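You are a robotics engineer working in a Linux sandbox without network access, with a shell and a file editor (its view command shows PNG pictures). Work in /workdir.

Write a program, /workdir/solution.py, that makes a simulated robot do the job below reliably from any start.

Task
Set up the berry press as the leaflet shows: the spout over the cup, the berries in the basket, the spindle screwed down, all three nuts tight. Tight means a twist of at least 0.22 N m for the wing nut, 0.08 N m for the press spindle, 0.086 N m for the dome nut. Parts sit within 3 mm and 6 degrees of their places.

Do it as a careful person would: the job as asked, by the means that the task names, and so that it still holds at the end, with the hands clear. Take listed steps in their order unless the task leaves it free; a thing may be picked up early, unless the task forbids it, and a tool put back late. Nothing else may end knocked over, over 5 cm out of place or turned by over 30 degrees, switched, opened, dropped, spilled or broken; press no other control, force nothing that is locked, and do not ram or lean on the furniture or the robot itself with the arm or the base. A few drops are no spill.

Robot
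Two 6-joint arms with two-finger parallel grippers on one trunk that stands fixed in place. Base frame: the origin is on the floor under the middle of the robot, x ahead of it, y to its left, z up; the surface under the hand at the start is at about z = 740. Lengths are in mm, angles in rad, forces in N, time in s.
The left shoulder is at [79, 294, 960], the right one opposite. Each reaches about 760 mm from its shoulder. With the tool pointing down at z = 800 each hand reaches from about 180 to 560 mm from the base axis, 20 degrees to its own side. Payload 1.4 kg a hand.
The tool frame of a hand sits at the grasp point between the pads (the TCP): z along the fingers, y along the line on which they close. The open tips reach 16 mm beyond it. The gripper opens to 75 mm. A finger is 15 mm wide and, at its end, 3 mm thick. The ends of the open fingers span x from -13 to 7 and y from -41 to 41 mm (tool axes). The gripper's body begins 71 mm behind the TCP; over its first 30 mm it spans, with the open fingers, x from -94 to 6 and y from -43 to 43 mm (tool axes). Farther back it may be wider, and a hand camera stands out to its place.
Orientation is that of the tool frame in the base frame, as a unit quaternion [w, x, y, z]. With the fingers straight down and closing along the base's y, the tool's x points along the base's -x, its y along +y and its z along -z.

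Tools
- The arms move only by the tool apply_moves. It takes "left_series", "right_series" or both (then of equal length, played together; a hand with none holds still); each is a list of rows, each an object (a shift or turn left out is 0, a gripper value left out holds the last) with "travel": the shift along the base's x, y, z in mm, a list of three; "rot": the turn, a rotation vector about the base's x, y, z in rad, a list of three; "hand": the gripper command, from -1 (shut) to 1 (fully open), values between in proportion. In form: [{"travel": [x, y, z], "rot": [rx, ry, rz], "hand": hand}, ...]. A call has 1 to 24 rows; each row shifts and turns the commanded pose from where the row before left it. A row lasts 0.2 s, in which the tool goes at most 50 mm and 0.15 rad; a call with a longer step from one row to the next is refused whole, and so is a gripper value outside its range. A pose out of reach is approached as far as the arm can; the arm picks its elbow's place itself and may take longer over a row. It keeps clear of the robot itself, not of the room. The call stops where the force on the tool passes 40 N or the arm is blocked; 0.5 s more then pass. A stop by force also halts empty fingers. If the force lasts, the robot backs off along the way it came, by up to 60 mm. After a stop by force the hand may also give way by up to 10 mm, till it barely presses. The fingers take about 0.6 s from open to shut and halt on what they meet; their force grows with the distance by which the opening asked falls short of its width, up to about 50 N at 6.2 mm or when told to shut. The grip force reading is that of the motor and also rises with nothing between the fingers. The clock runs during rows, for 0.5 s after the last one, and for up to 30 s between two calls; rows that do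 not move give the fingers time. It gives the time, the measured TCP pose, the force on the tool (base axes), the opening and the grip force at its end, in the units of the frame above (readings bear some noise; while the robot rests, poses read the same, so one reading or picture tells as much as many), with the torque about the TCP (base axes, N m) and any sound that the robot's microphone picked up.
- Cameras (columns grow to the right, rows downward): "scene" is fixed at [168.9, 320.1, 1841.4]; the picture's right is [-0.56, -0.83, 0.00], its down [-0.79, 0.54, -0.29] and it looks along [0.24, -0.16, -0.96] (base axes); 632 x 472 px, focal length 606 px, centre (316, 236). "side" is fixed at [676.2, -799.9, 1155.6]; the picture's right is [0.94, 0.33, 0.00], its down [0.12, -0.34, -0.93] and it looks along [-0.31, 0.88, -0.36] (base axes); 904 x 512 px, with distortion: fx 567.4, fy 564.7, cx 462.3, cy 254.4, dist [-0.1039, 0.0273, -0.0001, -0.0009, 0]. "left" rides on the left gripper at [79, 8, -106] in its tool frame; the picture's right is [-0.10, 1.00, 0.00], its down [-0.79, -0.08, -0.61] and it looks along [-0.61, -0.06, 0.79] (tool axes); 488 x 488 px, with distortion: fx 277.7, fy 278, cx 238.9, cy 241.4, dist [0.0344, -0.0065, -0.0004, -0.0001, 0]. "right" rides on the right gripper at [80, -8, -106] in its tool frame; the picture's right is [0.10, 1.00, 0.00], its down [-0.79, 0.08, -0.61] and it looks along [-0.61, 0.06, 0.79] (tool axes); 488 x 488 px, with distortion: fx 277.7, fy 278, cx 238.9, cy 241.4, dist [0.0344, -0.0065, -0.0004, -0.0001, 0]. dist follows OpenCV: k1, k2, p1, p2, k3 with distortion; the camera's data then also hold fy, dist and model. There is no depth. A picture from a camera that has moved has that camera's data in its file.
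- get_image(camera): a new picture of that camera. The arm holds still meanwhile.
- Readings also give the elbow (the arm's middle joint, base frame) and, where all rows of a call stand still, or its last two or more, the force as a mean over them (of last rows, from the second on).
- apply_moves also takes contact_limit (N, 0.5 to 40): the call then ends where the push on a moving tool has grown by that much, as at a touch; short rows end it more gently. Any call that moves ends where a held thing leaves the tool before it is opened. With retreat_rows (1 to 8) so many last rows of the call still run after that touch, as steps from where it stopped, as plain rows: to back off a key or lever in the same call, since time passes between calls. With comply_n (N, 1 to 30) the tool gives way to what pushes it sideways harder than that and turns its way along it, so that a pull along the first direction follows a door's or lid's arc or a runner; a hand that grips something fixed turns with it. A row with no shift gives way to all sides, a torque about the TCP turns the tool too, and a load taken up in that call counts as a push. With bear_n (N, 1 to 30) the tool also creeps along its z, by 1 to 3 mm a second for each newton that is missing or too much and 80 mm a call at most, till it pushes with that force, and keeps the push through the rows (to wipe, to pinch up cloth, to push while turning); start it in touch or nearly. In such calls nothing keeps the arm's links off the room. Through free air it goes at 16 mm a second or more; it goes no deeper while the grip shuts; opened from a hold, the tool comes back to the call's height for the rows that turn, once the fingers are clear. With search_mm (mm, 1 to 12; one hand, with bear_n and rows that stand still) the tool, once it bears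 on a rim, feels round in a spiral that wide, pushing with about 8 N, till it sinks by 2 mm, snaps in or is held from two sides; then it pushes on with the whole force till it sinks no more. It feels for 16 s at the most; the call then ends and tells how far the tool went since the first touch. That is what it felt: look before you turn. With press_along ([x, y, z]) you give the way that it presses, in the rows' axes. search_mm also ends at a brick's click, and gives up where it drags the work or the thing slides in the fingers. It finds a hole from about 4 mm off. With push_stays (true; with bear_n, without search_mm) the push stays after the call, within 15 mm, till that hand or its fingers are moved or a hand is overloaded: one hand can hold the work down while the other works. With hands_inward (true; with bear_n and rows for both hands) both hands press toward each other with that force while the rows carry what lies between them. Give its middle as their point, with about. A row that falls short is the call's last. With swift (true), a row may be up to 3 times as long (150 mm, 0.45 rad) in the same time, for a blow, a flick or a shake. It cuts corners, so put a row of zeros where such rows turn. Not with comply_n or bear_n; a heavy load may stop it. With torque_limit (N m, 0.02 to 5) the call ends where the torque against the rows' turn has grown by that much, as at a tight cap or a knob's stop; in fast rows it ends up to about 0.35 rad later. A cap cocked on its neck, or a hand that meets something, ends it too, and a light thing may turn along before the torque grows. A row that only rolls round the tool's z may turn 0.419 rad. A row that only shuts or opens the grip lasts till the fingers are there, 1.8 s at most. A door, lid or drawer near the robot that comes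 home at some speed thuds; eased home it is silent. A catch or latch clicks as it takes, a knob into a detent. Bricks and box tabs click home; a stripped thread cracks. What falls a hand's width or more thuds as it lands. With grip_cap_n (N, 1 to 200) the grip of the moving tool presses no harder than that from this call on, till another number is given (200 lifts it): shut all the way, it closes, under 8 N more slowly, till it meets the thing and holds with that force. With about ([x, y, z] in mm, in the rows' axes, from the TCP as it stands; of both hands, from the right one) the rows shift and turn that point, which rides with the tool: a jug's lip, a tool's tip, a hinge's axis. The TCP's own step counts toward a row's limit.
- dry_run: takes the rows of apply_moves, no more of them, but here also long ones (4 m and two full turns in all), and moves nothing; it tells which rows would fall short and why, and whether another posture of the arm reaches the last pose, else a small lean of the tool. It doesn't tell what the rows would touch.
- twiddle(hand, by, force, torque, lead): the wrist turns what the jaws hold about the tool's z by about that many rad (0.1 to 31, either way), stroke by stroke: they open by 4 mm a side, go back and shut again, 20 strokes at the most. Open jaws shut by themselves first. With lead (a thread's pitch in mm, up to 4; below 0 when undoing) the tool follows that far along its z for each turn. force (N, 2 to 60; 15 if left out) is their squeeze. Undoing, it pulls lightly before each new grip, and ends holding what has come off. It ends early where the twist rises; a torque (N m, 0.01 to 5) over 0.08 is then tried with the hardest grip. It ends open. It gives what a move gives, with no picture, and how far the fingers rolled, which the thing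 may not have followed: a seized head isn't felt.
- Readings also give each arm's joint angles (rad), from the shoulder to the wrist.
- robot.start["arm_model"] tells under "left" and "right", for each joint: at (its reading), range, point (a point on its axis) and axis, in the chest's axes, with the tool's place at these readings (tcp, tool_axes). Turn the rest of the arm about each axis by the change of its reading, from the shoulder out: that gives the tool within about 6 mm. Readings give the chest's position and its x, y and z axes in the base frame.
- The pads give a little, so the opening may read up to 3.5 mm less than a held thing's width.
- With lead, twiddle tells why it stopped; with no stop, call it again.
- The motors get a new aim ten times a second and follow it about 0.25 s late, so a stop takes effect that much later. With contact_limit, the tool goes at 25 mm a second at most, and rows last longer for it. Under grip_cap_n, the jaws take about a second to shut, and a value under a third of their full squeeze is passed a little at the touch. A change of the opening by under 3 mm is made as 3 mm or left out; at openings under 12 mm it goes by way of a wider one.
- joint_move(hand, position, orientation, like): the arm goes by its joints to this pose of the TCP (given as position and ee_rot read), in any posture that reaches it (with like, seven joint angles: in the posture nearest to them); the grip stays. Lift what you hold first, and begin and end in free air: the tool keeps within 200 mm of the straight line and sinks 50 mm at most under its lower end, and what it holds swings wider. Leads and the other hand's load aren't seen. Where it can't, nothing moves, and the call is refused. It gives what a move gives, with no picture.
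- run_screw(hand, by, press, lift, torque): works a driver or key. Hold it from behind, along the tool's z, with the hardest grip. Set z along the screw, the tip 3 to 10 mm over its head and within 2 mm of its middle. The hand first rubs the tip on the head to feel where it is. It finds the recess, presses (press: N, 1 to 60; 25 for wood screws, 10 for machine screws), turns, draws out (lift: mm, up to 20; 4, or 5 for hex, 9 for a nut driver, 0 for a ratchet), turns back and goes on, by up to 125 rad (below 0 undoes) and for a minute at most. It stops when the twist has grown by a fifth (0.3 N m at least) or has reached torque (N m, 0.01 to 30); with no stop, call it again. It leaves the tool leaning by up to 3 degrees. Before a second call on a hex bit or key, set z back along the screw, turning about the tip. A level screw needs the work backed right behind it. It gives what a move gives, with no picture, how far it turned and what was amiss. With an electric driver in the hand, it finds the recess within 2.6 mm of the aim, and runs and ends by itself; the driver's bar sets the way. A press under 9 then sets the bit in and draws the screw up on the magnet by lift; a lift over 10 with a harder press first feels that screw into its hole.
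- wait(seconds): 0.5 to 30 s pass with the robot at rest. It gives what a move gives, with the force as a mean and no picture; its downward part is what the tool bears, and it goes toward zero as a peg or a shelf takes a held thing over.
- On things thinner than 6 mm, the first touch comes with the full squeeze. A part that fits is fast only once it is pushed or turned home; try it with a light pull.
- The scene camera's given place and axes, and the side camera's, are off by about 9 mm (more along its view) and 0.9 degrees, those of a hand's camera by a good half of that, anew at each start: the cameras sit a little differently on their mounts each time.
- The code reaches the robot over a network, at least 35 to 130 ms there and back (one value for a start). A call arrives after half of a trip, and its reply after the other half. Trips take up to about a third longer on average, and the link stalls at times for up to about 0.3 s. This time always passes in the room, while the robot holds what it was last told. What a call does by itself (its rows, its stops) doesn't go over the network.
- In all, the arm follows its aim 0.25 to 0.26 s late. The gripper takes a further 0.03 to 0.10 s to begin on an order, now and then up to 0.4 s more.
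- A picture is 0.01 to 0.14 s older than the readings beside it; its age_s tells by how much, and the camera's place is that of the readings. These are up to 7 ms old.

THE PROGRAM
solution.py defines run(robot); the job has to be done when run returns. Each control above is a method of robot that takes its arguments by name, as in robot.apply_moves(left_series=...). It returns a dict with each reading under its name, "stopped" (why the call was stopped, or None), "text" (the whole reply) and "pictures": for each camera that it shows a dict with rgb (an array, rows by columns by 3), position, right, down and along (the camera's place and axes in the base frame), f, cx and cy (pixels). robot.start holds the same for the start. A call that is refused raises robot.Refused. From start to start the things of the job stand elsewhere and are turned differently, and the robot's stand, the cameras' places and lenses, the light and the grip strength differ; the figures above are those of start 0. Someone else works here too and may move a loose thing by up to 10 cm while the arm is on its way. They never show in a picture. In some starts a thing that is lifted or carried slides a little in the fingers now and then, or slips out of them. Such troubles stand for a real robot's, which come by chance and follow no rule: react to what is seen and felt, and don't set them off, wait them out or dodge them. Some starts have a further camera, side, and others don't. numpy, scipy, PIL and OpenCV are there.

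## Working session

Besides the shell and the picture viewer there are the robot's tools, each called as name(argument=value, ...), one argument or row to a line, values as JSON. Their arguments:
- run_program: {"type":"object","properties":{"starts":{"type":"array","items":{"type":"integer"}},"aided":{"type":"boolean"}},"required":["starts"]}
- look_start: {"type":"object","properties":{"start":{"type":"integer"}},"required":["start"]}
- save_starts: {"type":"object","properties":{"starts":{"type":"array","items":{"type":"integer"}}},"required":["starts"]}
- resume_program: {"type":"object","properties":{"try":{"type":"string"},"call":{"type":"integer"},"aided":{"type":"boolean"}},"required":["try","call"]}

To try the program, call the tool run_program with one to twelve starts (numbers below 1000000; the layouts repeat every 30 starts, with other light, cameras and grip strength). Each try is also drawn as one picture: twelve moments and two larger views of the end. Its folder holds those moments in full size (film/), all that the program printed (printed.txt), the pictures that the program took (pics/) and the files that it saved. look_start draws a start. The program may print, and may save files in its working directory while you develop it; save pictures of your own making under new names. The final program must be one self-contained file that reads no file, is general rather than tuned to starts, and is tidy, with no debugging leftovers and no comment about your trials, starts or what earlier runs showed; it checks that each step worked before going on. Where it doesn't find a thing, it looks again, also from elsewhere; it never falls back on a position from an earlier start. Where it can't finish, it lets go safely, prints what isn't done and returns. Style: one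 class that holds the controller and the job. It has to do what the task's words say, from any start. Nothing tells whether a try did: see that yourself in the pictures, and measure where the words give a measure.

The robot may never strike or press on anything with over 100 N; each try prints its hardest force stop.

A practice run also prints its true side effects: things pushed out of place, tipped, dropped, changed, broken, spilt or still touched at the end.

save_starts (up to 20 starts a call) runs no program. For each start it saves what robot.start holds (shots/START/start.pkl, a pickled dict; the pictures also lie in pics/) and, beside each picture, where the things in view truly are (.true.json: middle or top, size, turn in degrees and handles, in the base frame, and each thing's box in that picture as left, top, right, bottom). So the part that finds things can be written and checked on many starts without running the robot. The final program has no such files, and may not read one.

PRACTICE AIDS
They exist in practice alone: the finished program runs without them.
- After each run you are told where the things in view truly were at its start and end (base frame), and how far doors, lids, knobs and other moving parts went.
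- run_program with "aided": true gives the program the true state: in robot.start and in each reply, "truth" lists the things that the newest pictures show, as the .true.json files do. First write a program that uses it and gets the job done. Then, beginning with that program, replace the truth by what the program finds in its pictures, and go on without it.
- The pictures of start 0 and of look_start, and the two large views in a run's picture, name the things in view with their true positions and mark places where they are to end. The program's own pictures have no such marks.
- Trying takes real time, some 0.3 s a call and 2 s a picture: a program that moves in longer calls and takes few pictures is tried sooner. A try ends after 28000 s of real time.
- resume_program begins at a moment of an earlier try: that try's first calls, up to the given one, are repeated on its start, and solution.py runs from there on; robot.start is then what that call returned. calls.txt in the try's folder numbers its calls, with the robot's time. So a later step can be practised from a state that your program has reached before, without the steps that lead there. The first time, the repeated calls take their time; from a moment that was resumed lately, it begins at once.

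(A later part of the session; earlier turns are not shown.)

View /workdir/tmp/a.jpg

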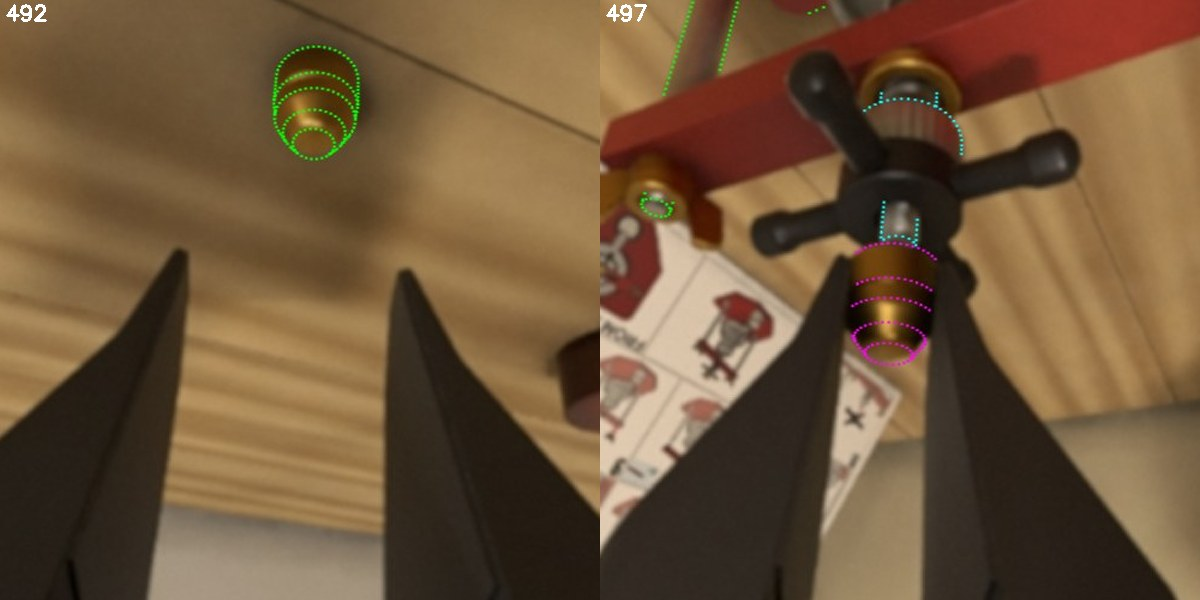

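```bash
cd /workdir && wc -l src/*.py dev/*.py && ls runs | tail -5
```

```text
   228 src/p1_geometry.py
   150 src/p2_models.py
   127 src/p3_vision.py
   128 src/p4_arm.py
   251 src/p5_control.py
   189 src/p6_plan.py
   184 src/p7_handle.py
   114 src/p8_screw.py
     7 dev/build.py
    59 dev/cal_finger.py
    27 dev/cal_frame.py
    64 dev/cal_parts.py
  1371 dev/core.py
    67 dev/ex.py
   175 dev/geo.py
    86 dev/hooks.py
    20 dev/mount.py
    13 dev/ovs.py
     9 dev/sheet.py
    27 dev/t_a.py
    22 dev/t_b.py
    45 dev/t_drag.py
    22 dev/t_drag2.py
    17 dev/t_dry.py
    13 dev/t_env.py
    31 dev/t_sysid.py
    24 dev/vis.py
  3470 total
033_start3
034_start3
035_start3
036_start3
037_start3
```

```bash
cd /workdir && cat src/p1_geometry.py src/p2_models.py
```

```text
"""Sets up the berry press as its leaflet shows.

Every part is found by fitting its known edges to the pictures. The same fits calibrate the
hand cameras and the arms' joint readings, and steer each part onto its seat. The frame is
drawn within reach first, and parts that no hand can take straight to it are handed on by
way of the table. Lengths are in mm, angles in rad; poses are 4 x 4 matrices.
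"""
from collections import namedtuple

import cv2
import numpy as np
from numpy.linalg import inv, norm
from scipy.spatial import ConvexHull

PI = np.pi
DEG = PI / 180
UP = np.array([0.0, 0.0, 1.0])
DOWN = np.diag([-1.0, 1.0, -1.0])
TABLE = 740.0
STAND = np.array([163.0, 432.0, 848.0])


# ---------------------------------------------------------------- poses

def rot_x(a):
    c, s = np.cos(a), np.sin(a)
    return np.array([[1, 0, 0], [0, c, -s], [0, s, c]])


def rot_y(a):
    c, s = np.cos(a), np.sin(a)
    return np.array([[c, 0, s], [0, 1, 0], [-s, 0, c]])


def rot_z(a):
    c, s = np.cos(a), np.sin(a)
    return np.array([[c, -s, 0], [s, c, 0], [0, 0, 1]])


def rot_exp(vector):
    return cv2.Rodrigues(np.array(vector, float))[0]


def rot_log(R):
    v = np.array([R[2, 1] - R[1, 2], R[0, 2] - R[2, 0], R[1, 0] - R[0, 1]]) / 2
    s, c = norm(v), (np.trace(R) - 1) / 2
    if s < 1e-6:
        return v if c > 0 else cv2.Rodrigues(np.ascontiguousarray(R))[0].ravel()
    return v * np.arctan2(s, c) / s


def rot_nearest(M):
    u, _, v = np.linalg.svd(M)
    return u @ v


def pose(R=None, p=(0, 0, 0)):
    T = np.eye(4)
    if R is not None:
        T[:3, :3] = R
    T[:3, 3] = p
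    return T


def flat(x, y, yaw=0.0, z=TABLE):
    """The pose of something that stands upright."""
    return pose(rot_z(yaw), (x, y, z))


def apply(T, points):
    return np.asarray(points, float) @ T[:3, :3].T + T[:3, 3]


def shifted(T, d):
    T = T.copy()
    T[..., :3, 3] += d
    return T


def nudged(T, x):
    """T shifted by x[:3] and turned by x[3:] about its own origin, along the outer axes."""
    return pose(rot_exp(x[3:]) @ T[:3, :3], T[:3, 3] + x[:3])


def offset(T, T0):
    """The x for which nudged(T0, x) is T."""
    return np.concatenate([T[:3, 3] - T0[:3, 3], rot_log(T[:3, :3] @ T0[:3, :3].T)])


def turned(T, centre, vector):
    R = rot_exp(vector)
    return pose(R @ T[:3, :3], centre + R @ (T[:3, 3] - centre))


def unit(v):
    return v / max(norm(v), 1e-9)


def wrap(a, period=2 * PI):
    return (a + period / 2) % period - period / 2


def yaw_of(T):
    return np.arctan2(T[1, 0], T[0, 0])


def lean_of(T):
    return np.arccos(np.clip(T[2, 2], -1, 1))


def aim(heading, tilt=0.0, roll=0.0):
    """A tool that points down, leans its tips toward the heading and rolls about itself."""
    return rot_z(heading) @ rot_y(-tilt) @ rot_z(roll) @ DOWN


# ---------------------------------------------------------------- solids with visible edges

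class Lathe:
    """A solid of revolution. Its profile is a list of (r, z, weight of the circle there)."""

    def __init__(self, profile, T=None, outline=1.0, step=2.0):
        self.profile = np.array(profile, float)
        self.T = pose() if T is None else T
        self.back = inv(self.T)
        self.outline, self.step = outline, step
        self.circles = [np.zeros((0, 7))]
        for r, z, weight in self.profile:
            if r > 0 and weight > 0:
                n = int(np.clip(2 * PI * r / step, 16, 90))
                c, s = np.cos(np.arange(n) * 2 * PI / n), np.sin(np.arange(n) * 2 * PI / n)
                self.circles.append(np.stack([r * c, r * s, z + 0 * c, -s, c, 0 * c, weight + 0 * c], 1))

    def edges(self, eye):
        """Rows of point, tangent and weight along the circles and the outline."""
        e = apply(self.back, eye)
        rows = list(self.circles)
        for (r0, z0, _), (r1, z1, _) in zip(self.profile, self.profile[1:]):
            if z1 - z0 > 0.9 and self.outline:
                c = (r0 + (r1 - r0) * (e[2] - z0) / (z1 - z0)) / (np.hypot(e[0], e[1]) + 1e-9)
                for side in (1, -1) if abs(c) < 1 else ():
                    u = rot_z(np.arctan2(e[1], e[0]) + side * np.arccos(c))[:, 0]
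                    rows.append(line(u * r0 + z0 * UP, u * r1 + z1 * UP, self.outline, self.step))
        rows = np.vstack(rows)
        return np.hstack([apply(self.T, rows[:, :3]), rows[:, 3:6] @ self.T[:3, :3].T, rows[:, 6:]])

    def hides(self, points, eye):
        points = apply(self.back, points)
        rays = apply(self.back, eye) - points
        length = norm(rays, axis=1)
        (x, y, z), (dx, dy, dz) = points.T, rays.T / length
        hit = np.zeros(len(points), bool)
        with np.errstate(all="ignore"):
            for (r0, z0, _), (r1, z1, _) in zip(self.profile, self.profile[1:]):
                if z0 == z1:
                    t = (z0 - z) / dz
                    r = np.hypot(x + t * dx, y + t * dy)
                    hit |= (t > 0.3) & (t < length) & ((r - r0) * (r - r1) <= 0)
                    continue
                k = (r1 - r0) / (z1 - z0)
                r, dr = r0 + k * (z - z0), k * dz
                a, b = dx * dx + dy * dy - dr * dr, x * dx + y * dy - r * dr
                root = np.sqrt(b * b - a * (x * x + y * y - r * r))
                for t in ((-b - root) / a, (-b + root) / a):
                    h = z + t * dz
                    hit |= (t > 0.3) & (t < length) & ((h - z0) * (h - z1) <= 0)
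        return hit

    def distance(self, points):
        x, y, z = apply(self.back, points).T
        spans = np.diff(self.profile[:, :2], axis=0)
        d = np.stack([np.hypot(x, y), z], 1)[:, None] - self.profile[:-1, :2]
        along = np.clip((d * spans).sum(2) / (spans ** 2).sum(1), 0, 1)
        return norm(d - along[..., None] * spans, axis=2).min(1, initial=1e3)


class Hull:
    """A convex solid, with the rows of its visible edges."""

    def __init__(self, corners, lines=()):
        self.faces = np.unique(ConvexHull(np.array(corners, float)).equations.round(7), axis=0)
        self.rows = np.vstack([np.zeros((0, 7)), *lines])

    def edges(self, eye):
        return self.rows

    def hides(self, points, eye):
        rays = eye - points
        length = norm(rays, axis=1)
        slope = rays / length[:, None] @ self.faces[:, :3].T + 1e-12
        t = (-0.02 - points @ self.faces[:, :3].T - self.faces[:, 3]) / slope
        leave = np.minimum(np.where(slope > 0, t, 1e9).min(1), length)
        return leave - np.maximum(np.where(slope < 0, t, 0).max(1), 0) > 0.2

    def distance(self, points):
        return (points @ self.faces[:, :3].T + self.faces[:, 3]).max(1)


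def line(a, b, weight, step, trim=0.0):
    u, length = unit(b - a), norm(b - a) - 2 * trim
    n = int(length / step + 1.4)
    points = a + (trim + (np.arange(n)[:, None] + 0.5) * length / n) * u
    return np.hstack([points, np.tile([*u, weight], (n, 1))])


def prism(polygon, z0, z1, weights, T=None, step=2.0, trim=0.0):
    """weights: of the lower, the upper and the upright edges."""
    low, high = (apply(pose() if T is None else T, [(x, y, z) for x, y in polygon]) for z in (z0, z1))
    pairs = (zip(low, np.roll(low, 1, 0)), zip(high, np.roll(high, 1, 0)), zip(low, high))
    lines = [line(a, b, w, step, trim) for w, group in zip(weights, pairs) if w for a, b in group]
    return Hull(np.vstack([low, high]), lines)


def box(x0, x1, y0, y1):
    return [(x0, y0), (x1, y0), (x1, y1), (x0, y1)]


def hidden(solids, points, eye):
    hit = np.zeros(len(points), bool)
    for solid in solids:
        hit |= solid.hides(points, eye)
    return hit



def outside(corners, points):
    """How far points of the plane lie outside the convex outline with these corners."""
    sides = ConvexHull(corners).equations
    return (points @ sides[:, :2].T + sides[:, 2]).max(-1)

# ---------------------------------------------------------------- the parts and the fingers
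# Each part has its origin at the middle of its underside. The frame's origin lies under the
# press axis, with the posts along x and the cup toward -y.

POST_X, POST_TOP, SHOULDER, PLATTER, RING_Y = 80.0, 180.6, 152.7, 52.3, -92.8
BASE_PLATE = [(-104.5, 59.7), (-104.5, -60), (-40, -127.5), (40, -127.5), (104.5, -60), (104.5, 59.7)]

SOLIDS = {
    "frame": [
        prism(BASE_PLATE, 3.5, 12, (0.3, 1, 0), step=4, trim=12),
        Lathe([(22.6, 15.5, 0.5), (22.6, 12, 0.3)], pose(p=(0, RING_Y, 0)), 0, 3),
        Lathe([(25, 12, 0), (25, 45.4, 0), (56.7, 45.4, 0.5), (56.7, PLATTER, 1), (0, PLATTER, 0)], outline=0),
        *[Lathe([(11, 12, 0), (11, 20.6, 0.5), (6.9, 25.4, 0.3), (6.9, SHOULDER, 1), (3.9, SHOULDER, 0.3),
                 (3.9, POST_TOP, 1), (0, POST_TOP, 0)], pose(p=(x, 0, 0)), step=2.5) for x in (-POST_X, POST_X)]],
    "cup": [Lathe([(0, 0, 0), (20.7, 0, 0.5), (22.5, 30.5, 0), (23.9, 31.5, 0.7), (23.9, 33, 0.7),
                   (21.5, 33.1, 1), (18.5, 3, 0.3), (0, 3, 0)])],
    "pan": [
        Lathe([(0, 0, 0), (49.3, 0, 0.5), (50, 20, 1), (46.9, 20, 1), (46.9, 4.2, 0.5), (3.7, 4.2, 0.5),
               (3.7, 11, 1), (0, 11, 0)], step=2.5),
        prism(box(-7.7, 7.7, -81.5, -50), 2, 12, (0.5, 1, 0), step=1.5)],
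    "disc": [Lathe([(5.3, 0, 0.3), (26.5, 0, 0.6), (26.5, 9.2, 1), (5.3, 9.2, 1.5), (5.3, 0, 0)])],
    "basket": [Lathe([(27.1, 0, 0.3), (30, 0, 0.6), (30, 67, 1), (27.1, 67, 1), (27.1, 0, 0)])],
    "berries": [Lathe([(0, 0, 0), (19, 0, 0.7), (23, 9, 0), (23, 24, 0), (20, 37, 0.3), (0, 41, 0)])],
    "plate": [Lathe([(0, 0, 0), (26.5, 0, 0.5), (26.5, 9, 1), (10, 9.9, 0.6), (10, 32, 1), (0, 32, 0)])],
    "yoke": [
        prism(box(-93.7, 93.7, -11.9, 11.9), 0, 15.5, (0.7, 1, 0.5), step=2.5, trim=1),
        Lathe([(11.9, 15.5, 0.6), (11.9, 20.2, 1), (7.4, 20.2, 1), (7.4, 15.5, 0)], step=1.5),
        *[Lathe([(4.7, 15.6, 1.5)], pose(p=(x, 0, 0))) for x in (-POST_X, POST_X)]],
    "wing": [
        Lathe([(0, 0, 0), (9, 0, 0.7), (9.2, 10.3, 1), (4.4, 10.3, 1), (4.4, 2, 0), (0, 2, 0)], step=1.5),
        *[prism([(8 * s, 2.4), (18.2 * s, 7.6), (20.6 * s, 18.8), (13.5 * s, 21.3), (8.3 * s, 11)], -2, 2,
                (1, 1, 1), pose(rot_x(PI / 2)), 1.5) for s in (-1, 1)]],
    "spindle": [Lathe([(0, 0, 0), (5.3, 0, 1), (6.8, 1.5, 0), (6.8, 44.2, 0.3), (13.1, 44.2, 1), (13.1, 56.1, 1),
                       (3.8, 56.1, 0.3), (3.8, 74, 1), (0, 74, 0)], step=1.5)],
    "handle": [
        Lathe([(4.4, 0, 0.5), (13.9, 0, 1), (13.9, 10, 0.6), (4.4, 10, 1), (4.4, 0, 0)], step=1.5),
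        *[Lathe([(3.8, 13, 0), (3.85, 27.1, 0), (5.1, 30.1, 0), (5.1, 36.6, 0), (2.7, 38.5, 0.7), (0, 39, 0)],
                pose(rot_z(k * PI / 2) @ rot_y(PI / 2), (0, 0, 5.2)), step=1.5) for k in range(4)]],
    "dome": [Lathe([(0, 0, 0), (9.5, 0, 1), (9.5, 7.9, 0.5), (9.05, 8.9, 0), (9.05, 12, 0.3), (6.9, 16, 0.3),
                    (4.6, 19.1, 0.3), (0, 19.1, 0)], step=1.2)],
    "leaflet": [prism([(-96, 0), (97, 0), (60, 265), (50, 265)], -210, 210, (1, 1, 1), pose(rot_z(PI / 2) @ rot_x(PI / 2)), 12)],
    "holder": [Lathe([(0, 0, 0), (28, 0, 0.6), (28, 25.8, 1), (7.8, 25.8, 1), (7.8, 4, 0.2), (0, 4, 0)])],
}

# Sections of a finger in the tool frame: z and thickness at its front, x, y and z of its back edge.
FINGER = [(15, 2.95, 5.1, 0.06, 15), (8, 4.27, -3.5, 0.04, 14.42), (-2, 6.0, -10.56, 0.15, 7.37),
          (-12, 7.85, -16.35, 0.19, 1.09), (-28, 14.51, -24.57, 0.78, -7.79),
          (-44, 21.21, -32.81, 1.35, -16.75), (-56, 26.01, -40.34, 1.82, -25.32)]
RAIL = Hull([(x, y, z) for x in (-94, 9) for y in (-110, 110) for z in (-100, -55)])


def finger_solids(gap, pad=0.0):
    """Both fingers at this opening; with pad, widened by that much to mask what lies near them."""
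    solids = []
    for s in (-1, 1):
        cuts = [np.array([(7.09, s * (gap / 2 + thick + pad), z + pad), (xb, s * (gap / 2 + yb - pad), zb + pad),
                          (7.09, s * (gap / 2 + 0.39 - 0.06 * z - pad), z + pad)]) for z, thick, xb, yb, zb in FINGER]
        if pad:
            cuts.append(cuts[-1] + [(0, 0, -2), (-30, 0, -32), (0, 0, -2)])
            solids += [Hull(np.vstack(cuts[:4])), Hull(np.vstack(cuts[3:]))]
            continue
        for a, b in zip(cuts, cuts[1:]):
            lines = [line(p, q, w, 1.5) for p, q, w in zip(a, b, (1, 1, 0.3))]
            solids.append(Hull(np.vstack([a, b]), lines + [line(a[0], a[2], 3, 1.5)] * (a is cuts[0])))
    return solids


def pinch(point, heading, tilt, depth):
    """The tool's pose that has the middle of the pads at point, and the tips depth below it."""
    R = aim(0, tilt)
    ahead, _, height = R @ np.transpose([(7.1, 0, -20), (7.1, 0, 15.3), (-3.5, 0, 14.4), (-11, 0, 7), (-11, 0, -20)])
    tip = height.argmin()
    level = height[tip] + depth
    middle = np.mean([np.interp(level, height[tip::way], ahead[tip::way]) for way in (1, -1)])
    return pose(rot_z(heading), point) @ pose(R, (-middle, 0, -level))


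class Grip:
    """A way to pinch a part as it lies on the table.

    The pads go to one of the points, at one of the headings and tilts (in degrees), and the tips reach
    depth below it; grounded tips then rest on something. The hand comes in open by width + spare.
    """

    def __init__(self, points, headings, depth, width, spare=22, squeeze=200, grounded=True,
                 tilts=(-25, -12, 0, 15, 25, 35, 42, 48, 52)):
        self.width, self.spare, self.squeeze, self.grounded = width, spare, squeeze, grounded
        self.height, self.open = points[0][2], min(width + spare, 75)
        self.pinches = np.array([pinch(point, np.arctan2(point[1], point[0]) * (width == 3) + heading * DEG, tilt * DEG, depth)
                                 for point in points for heading in headings for tilt in tilts])
        self.grasps = None


FAR = dict(grounded=False, tilts=(25, 40, 48, 53, 57, 60))
RIM = [48.5 * rot_z(a * DEG)[:, 0] + 14 * UP for a in range(-45, 226, 15)]
COLLAR = 12.5

# For each part: how many turns leave it alike, its weight, the grip that sets it in its place,
# and shallow or askew grips that only serve to bring it nearer.
HANDLING = {
    "cup": (24, 0.5, Grip([(0, 0, 22)], [0], 13, 44, 20, 25, False)),
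    "pan": (1, 2.1, Grip(RIM, [-90, 90], 7.5, 3, grounded=False)),
    "disc": (24, 0.2, Grip([(0, 0, 5.5)], [0], 5.5, 53, 20)),
    "basket": (24, 1.5, Grip([(0, 0, 50)], [0], 13, 60, 15, 25, False)),
    "berries": (24, 0.4, Grip([(0, 0, 29)], [0], 6, 46, 24, 5, False)),
    "plate": (24, 0.7, Grip([(0, 0, 21)], [0], 11.5, 20, 18), Grip([(0, 0, 27)], [0], 7, 20, **FAR)),
    "yoke": (2, 4.6, Grip([(x, 0, 9) for x in (0, -30, 30, -60, 60, -84, 84)], [0], 9, 24),
             Grip([(0, 0, 18.5)], range(45, 136, 9), 3, 24, 14, tilts=FAR["tilts"])),
    "wing": (2, 0.2, Grip([(0, 0, 5.5)], [0], 5.5, 18.4), Grip([(0, 0, 5.5)], [-36, -18, 18, 36], 5.5, 18.4, 26),
             Grip([(-16.5, 0, 16)], range(-30, 31, 10), 4, 4, **FAR)),
    "spindle": (24, 1.0, Grip([(COLLAR, 0, 12)], [0, 180], 12, 26, tilts=(-36, -25, -12, 0, 15, 30, 42, 48, 52)),
                Grip([(COLLAR, 0, 12)], [-22, 22, 158, 202], 12, 26, 28),
                Grip([(COLLAR - 1.3, 0, 23)], [*range(-120, -59, 10), *range(60, 121, 10)], 3, 12, **FAR)),
    "handle": (4, 0.5, Grip([(0, 0, 5.5)], [45], 5.5, 27.8, 18)),
    "dome": (24, 0.2, Grip([(0, 0, 6)], [0], 6, 19)),
}

# A thread's pitch, the height over its seat at which it takes, the twist that makes it tight,
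# and the height on the part at which the fingers turn it.
Thread = namedtuple("Thread", "pitch start tight grip")
THREADS = {"wing": Thread(1.25, 7.8, 0.22, 7), "spindle": Thread(6.0, 24.3, 0.08, 48), "dome": Thread(1.25, 4, 0.086, 6)}
RESTS = {"spindle": pose(rot_y(81.6 * DEG), (-37, 0, 6.5))}


class Part:
    """A thing on the table. It lies at spot (x, y, yaw), sits at seat in the frame, or is in a hand."""

    def __init__(self, name, slot):
        self.name, self.kind, self.slot = name, name.split()[0], slot
        self.solids, self.rest = SOLIDS[self.kind], RESTS.get(self.kind, pose())
        self.spot = self.seat = None
        self.points = np.vstack([solid.edges(np.array([900.0, 300, 0]))[:, :3] for solid in self.solids])
        self.cloud = self.points[::len(self.points) // 90 + 1]
        self.size = norm(self.points, axis=1).max()
        self.top = apply(self.rest, self.points)[:, 2].max()
        self.turns, self.weight, *self.grips = HANDLING.get(self.kind, (24 if name == "holder" else 1, 0))
        self.grip = self.grips[0] if self.grips else None
        self.yaws = 1 if self.kind in RESTS else self.turns
        for grip in self.grips:
            n = self.turns if grip is self.grip else self.yaws
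            grip.grasps = np.array([pose(rot_z(2 * PI * k / n)) for k in range(n)]) @ (inv(self.rest) @ grip.pinches)[:, None]

    def footprint(self, T):
        """The corners of the outline that the part has from above at the pose T."""
        return cv2.convexHull(apply(T, self.points)[:, :2].astype(np.float32))[:, 0].astype(float)

    def lift(self, grip):
        """How far above its hold the hand hovers on the table."""
        return max(45.0, self.top - grip.height + 35)
```

```bash
cd /workdir && cat src/p3_vision.py src/p4_arm.py
```

```text
# ---------------------------------------------------------------- pictures

class View:
    """A picture with the pose of its camera, and the means to fit known solids to it."""

    def __init__(self, picture, T=None):
        axes = np.stack([picture["right"], picture["down"], picture["along"]], 1)
        self.T = pose(rot_nearest(axes), picture["position"]) if T is None else T
        self.focal = np.array([picture["f"], picture.get("fy", picture["f"])])
        self.centre = np.array([picture["cx"], picture["cy"]])
        self.dist = np.array(picture.get("dist", np.zeros(5)), float)
        self.rgb = np.asarray(picture["rgb"])
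        self.smooth = cv2.GaussianBlur(self.rgb.astype(np.float32), (0, 0), 0.6)
        self.blockers = []
        self.strengths = None

    def project(self, points):
        local = (np.asarray(points, float) - self.T[:3, 3]) @ self.T[:3, :3]
        depth = np.maximum(local[..., 2], 1e-3)
        x, y = local[..., 0] / depth, local[..., 1] / depth
        r = np.minimum(x * x + y * y, 3)
        k1, k2, p1, p2, k3 = self.dist
        g = 1 + r * (k1 + r * (k2 + r * k3))
        u, v = x * g + 2 * p1 * x * y + p2 * (r + 2 * x * x), y * g + p1 * (r + 2 * y * y) + 2 * p2 * x * y
        return np.stack([u, v], -1) * self.focal + self.centre

    def inside(self, pixels, margin=3):
        return ((pixels > margin) & (pixels < np.array(self.rgb.shape[1::-1]) - 1 - margin)).all(-1)

    def samples(self, solids, T, others=()):
        """The visible edge points of solids at T: points, pixels, normals in the picture, weights."""
        eye = self.T[:3, 3]
        local_eye = apply(inv(T), eye)
        rows = np.vstack([solid.edges(local_eye) for solid in solids])
        points = apply(T, rows[:, :3])
        pixels = self.project(points)
        seen = self.inside(pixels) & ((points - eye) @ self.T[:3, 2] > 15)
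        for group, place in [(solids, T), *self.blockers, *others]:
            back = inv(place)
            seen[seen] = ~hidden(group, apply(back, points[seen]), apply(back, eye))
        rows, pixels = rows[seen], pixels[seen]
        tangent = self.project(apply(T, rows[:, :3] + 0.2 * rows[:, 3:6])) - pixels
        length = norm(tangent, axis=1) + 1e-9
        normals = np.stack([tangent[:, 1], -tangent[:, 0]], 1) / length[:, None]
        return points[seen], pixels, normals, rows[:, 6] * np.minimum(5 * length, 1)

    def nearest_edges(self, pixels, normals, spread):
        """For each pixel, how far along its normal the likeliest edge lies, and how clear it is."""
        reach = np.ceil(2.2 * spread)
        steps = np.arange(-reach - 0.5, reach + 0.6, 0.5)
        colour = 0
        for aside in (-1.2, 0, 1.2):
            grid = pixels[:, None] + steps[:, None] * normals[:, None] + aside * (normals[:, None, ::-1] * (-1, 1))
            colour = colour + cv2.remap(self.smooth, grid.astype(np.float32), None, cv2.INTER_LINEAR,
                                        borderMode=cv2.BORDER_REPLICATE) / 3
        slope = (colour[:, 2:] - colour[:, :-2]) / (colour.mean(1, keepdims=True) + 15)
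        grey = slope.mean(2, keepdims=True)
        g = np.sqrt(grey[..., 0] ** 2 + 3 * ((slope - grey) ** 2).sum(2))
        left, mid, right, steps = g[:, :-2], g[:, 1:-1], g[:, 2:], steps[2:-2]
        peak = mid * ((mid >= left) & (mid > right))
        best = np.arange(len(g)), (peak / (peak + 0.12) * np.exp(-0.5 * (steps / spread) ** 2)).argmax(1)
        bend = np.minimum(left[best] - 2 * mid[best] + right[best], -1e-6)
        distance = steps[best[1]] + 0.25 * np.clip((left[best] - right[best]) / bend, -1, 1)
        return distance, peak[best] ** 2 / (peak[best] ** 2 + 0.07 ** 2)

    def fit(self, solids, T, mean, covariance, others=(), spreads=(3, 2, 1.5, 1.2, 1, 1)):
        """Refines the pose T, given the covariance of its offset from mean.

        Returns the pose, the covariance that is left, and the share of the visible edges that was
        found. Edges may all seem a little too far out or in, which is allowed for as a seventh unknown.
        """
        prior = np.zeros((7, 7))
        prior[:6, :6], prior[6, 6] = inv(covariance), 1 / 0.15 ** 2
        for spread in spreads:
            points, pixels, normals, weights = self.samples(solids, T, others)
            if len(points) < 12:
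                return T, covariance, 0.0
            distance, clear = self.nearest_edges(pixels, normals, spread)
            G = np.stack([((self.project(points + 0.01 * e) - pixels) * normals).sum(1) * 100 for e in np.eye(3)], 1)
            outward = pixels - pixels.mean(0)
            swell = (outward * normals).sum(1) / norm(outward, axis=1).mean()
            J = np.column_stack([G, np.cross(points - T[:3, 3], G), swell])
            x, x0 = np.zeros(7), np.append(offset(T, mean), 0)
            for _ in range(5):
                trust = weights * clear / (1 + (2 * (distance - J @ x) / spread) ** 2) ** 1.5 / spread ** 2
                left = inv(J.T * trust @ J + prior)
                x = left @ (J.T * trust @ distance - prior @ x0)
            T = nudged(T, x[:6])
        found = weights * clear * np.exp(-0.5 * ((distance - J @ x) / 0.8) ** 2)
        return T, left[:6, :6], found.sum() / weights.sum()

    def edge_strengths(self):
        """How clear an edge lies at each pixel, for each of twelve directions of its normal."""
        if self.strengths is None:
            image = cv2.GaussianBlur(self.smooth, (0, 0), 0.5)
            level = cv2.GaussianBlur(image, (0, 0), 3) + 15
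            slopes = [cv2.Sobel(image, cv2.CV_32F, dx, 1 - dx, scale=1 / 8) / level for dx in (1, 0)]
            greys = [s.mean(2, keepdims=True) for s in slopes]
            gx, gy = (np.concatenate([g, 1.73 * (s - g)], 2) for s, g in zip(slopes, greys))
            xx, yy, xy = (gx * gx).sum(2), (gy * gy).sum(2), (gx * gy).sum(2)
            turns = [(float(np.cos(a)), float(np.sin(a))) for a in np.arange(12) * PI / 12]
            across = [np.sqrt(np.maximum(c * c * xx + s * s * yy + 2 * c * s * xy, 0)) for c, s in turns]
            clean = [np.maximum(across[k] - 1.5 * across[k - 6], 0) for k in range(12)]
            self.strengths = np.stack([cv2.GaussianBlur(g / (g + 0.04), (0, 0), 1.0) for g in clean])
        return self.strengths

    def search(self, solids, poses, shifts, others=(), most=160):
        """The best of the shifts for each of the poses, as (score, pose), the best first."""
        strengths, found = self.edge_strengths(), []
        for T in poses:
            points, _, normals, weights = self.samples(solids, T, others)
            if len(points) < 12:
                continue
            some = np.linspace(0, len(points) - 1, min(most, len(points))).astype(int)
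            bins = np.rint(np.arctan2(normals[some, 1], normals[some, 0]) * 12 / PI).astype(int) % 12
            pixels = np.rint(self.project(points[some] + shifts[:, None])).astype(int)
            u, v = (np.clip(pixels[..., i], 0, strengths.shape[2 - i] - 1) for i in (0, 1))
            scores = strengths[bins, v, u] @ weights[some] / (weights[some].sum() + 5)
            found.append((scores.max(), shifted(T, shifts[scores.argmax()])))
        return sorted(found, key=lambda item: -item[0])


def disc_of_shifts(radius, step, heights=(0,)):
    ticks = np.arange(-(radius // step), radius // step + 1) * step
    return np.array([(x, y, z) for x in ticks for y in ticks for z in heights if np.hypot(x, y) <= radius], float)



# ---------------------------------------------------------------- an arm

JOINT_LOW = np.array([-2.58, -1.53, 0.33, -1.535, 0.04, -2.059])
JOINT_HIGH = np.array([3.01, 2.05, 2.9, 1.535, 3.1, 2.059])
WRIST_TO_TCP = np.array([-44.0, 0.0, -166.3])
UPPER_ARM, FOREARM = 264.0, np.array([245.0, 0.0, 60.0])
STIFFNESS = np.array([80.0, 80.0, 80.0, 10.0, 10.0, 10.0]) * 1000
FRICTION = np.array([4.2, 6.5, 7.5, 6.8, 7, 6.2]) / 1000
PLAY = np.array([0.1, 0.1, 0.15, 0.2, 0.2, 0.2]) * DEG
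ERROR_MEAN = np.array([0, 0, 0, 0, 0, 0, 0.6, 0, 0, 0]) * DEG
ERROR_SPREAD = np.array([1.5, 1.0, 1.0, 1.8, 2.5, 3.0, 0.4, 0.4, 0.4, 0.3]) * DEG
BODY = np.array([(-44, 0, -125, 37), (-44, 0, -166, 38), (50, 0, -118, 10), (20, 0, -122, 10),
                 *[(x, y, z, 10) for x, z in ((87, -114), (72, -119)) for y in (-12, 12)],
                 *[(x, y, -86, 15) for x in (-80, -56, -32, -8) for y in (-29, 0, 29)]], float)
FINGER_BALLS = np.array([(x, r - 0.3, z, r)
                         for z, r in ((13, 2.4), (7, 2.7), (0, 3.2), (-8, 4), (-17, 5), (-28, 7.5), (-42, 10.5), (-60, 13))
                         for x in np.linspace(7 - r, 1.4 * r - 3.5 - 0.95 * (14.5 - z), 2 if z > 10 else 4)])


def hand_balls(gap):
    """Balls (x, y, z, r) in the tool frame that cover the gripper, its camera and its fingers."""
    finger = FINGER_BALLS + (0, gap / 2, 0, 0)
    return np.vstack([BODY, finger, finger * (1, -1, 1, 1)])


def moved_balls(T, balls):
    return np.column_stack([apply(T, balls[:, :3]), balls[:, 3]])


class Arm:
    """What is known of one arm: its kinematics, the errors of its readings, its camera and its load.

    A "reading" is a set of joint angles as the motors count them; a pose is where the tool truly is.
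    """

    def __init__(self, name, slot):
        self.name, self.slot = name, slot
        s = self.side = 1 if name == "left" else -1
        self.base = np.array([60.0, 300.0 * s, 960.0])
        axes = [(-0.0975 * s, 0.9952, 0), (-0.7869, -0.0771 * s, -0.6123), (-0.6094, -0.0597 * s, 0.7906)]
        self.mount = pose(rot_nearest(np.transpose(axes)), (79.6, 7.9 * s, -106.5))
        self.errors = ERROR_MEAN.copy()
        self.q = self.command = None
        self.gap, self.calls = 75.0, 0
        self.load = self.load_pose = self.grip = None

    def chain(self, q):
        """The tool's pose by the readings, and balls that cover the arm."""
        R = rot_z(-self.side * q[0])
        shoulder = self.base + 20 * R[:, 0]
        elbow = shoulder + R @ rot_y(q[1])[:, 2] * UPPER_ARM
        wrist = elbow + R @ rot_y(q[1] + q[2] - PI / 2) @ FOREARM
        R = R @ rot_y(q[1] + q[2] + q[3] - PI)
        knuckle = wrist - 74 * R[:, 2]
        centres = [*np.linspace(shoulder, elbow, 6)[2:], *np.linspace(elbow, wrist, 6)[1:], knuckle + 45 * R[:, 0]]
        R = R @ rot_x(self.side * (q[4] - PI / 2)) @ rot_z(self.side * q[5])
        return pose(R @ DOWN, knuckle + R @ WRIST_TO_TCP), np.column_stack([centres, np.full(10, 42.0)])

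    def forward(self, q):
        return self.chain(q)[0]

    def inverse(self, T):
        """The readings for one or many tool poses. Out of reach, the elbow's lies beyond its limit."""
        R = T[..., :3, :3] * (-1, 1, -1)
        x, y, z = np.moveaxis(T[..., :3, 3] - R @ WRIST_TO_TCP - self.base, -1, 0)
        heading = np.arctan2(y, x)
        c, s = np.cos(heading)[..., None], np.sin(heading)[..., None]
        ahead, aside = c * R[..., 0, :] + s * R[..., 1, :], c * R[..., 1, :] - s * R[..., 0, :]
        pitch = np.arctan2(ahead[..., 2], R[..., 2, 2])
        swing, roll = np.arcsin(np.clip(-aside[..., 2], -1, 1)), np.arctan2(aside[..., 0], aside[..., 1])
        r, z, length = np.hypot(x, y) - 20 + 74 * np.sin(pitch), z + 74 * np.cos(pitch), norm(FOREARM)
        bend = np.arccos(np.clip((r * r + z * z - UPPER_ARM ** 2 - length ** 2) / (2 * UPPER_ARM * length), -1, 1))
        q2 = np.arctan2(r, z) - np.arctan2(length * np.sin(bend), UPPER_ARM + length * np.cos(bend))
        q3 = bend + np.arctan2(FOREARM[2], FOREARM[0])
        side = self.side
        return np.stack([-side * heading, q2, q3, pitch - q2 - q3 + PI, PI / 2 + side * swing, side * roll], -1)

    @staticmethod
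    def levers(q):
        """How much gravity bends each of the four middle joints."""
        elbow, hand = np.sin(q[..., 1] + q[..., 2] - 0.24), np.sin(q[..., 1] + q[..., 2] + q[..., 3])
        return np.stack([0.65 * np.sin(q[..., 1]) + 0.45 * elbow + 0.15 * hand, elbow + 0.35 * hand, hand,
                         np.cos(q[..., 4])], -1)

    def friction(self, q):
        """How far each moving joint trails its command."""
        return FRICTION + (0, 0.008 * abs(self.levers(q)[0]), 0, 0, 0, 0)

    def error(self, q):
        """True minus read joint angles: fixed offsets, and sag."""
        error = np.zeros_like(q) + self.errors[:6]
        error[..., 1:5] += self.errors[6:] * self.levers(q)
        return error

    def tool(self, q=None):
        q = self.q if q is None else q
        return self.forward(q + self.error(q))

    def solve(self, T):
        """The readings at which the tool truly has the pose T."""
        q = self.inverse(T)
        return q - self.error(q - self.error(q))

    def slack(self, T):
        """How far the joint nearest to its limit is from it, with the tool at T."""
        q = self.solve(T)
        slack = np.minimum(q - JOINT_LOW, JOINT_HIGH - q).min(-1)
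        return np.where(self.inverse(T)[..., 2] < 0.3, -1, slack)

    def bearing(self, p):
        return np.arctan2(p[1] - self.base[1], p[0] - self.base[0])

    def distance(self, p):
        return np.hypot(p[0] - self.base[0], p[1] - self.base[1])

    def jacobian(self, q, point=None):
        """Shift and turn, for each joint, of the tool or of a point that rides with it."""
        T = self.forward(q)
        J = np.stack([offset(self.forward(q + 1e-5 * e), T) * 1e5 for e in np.eye(6)], 1)
        if point is not None:
            J[:3] += np.cross(J[3:].T, point - T[:3, 3]).T
        return J

    def push(self, q, force):
        """How far the commands have to lead the joints for the tool to push with this force."""
        return self.jacobian(q)[:3].T @ force / STIFFNESS if np.any(force) else 0
```

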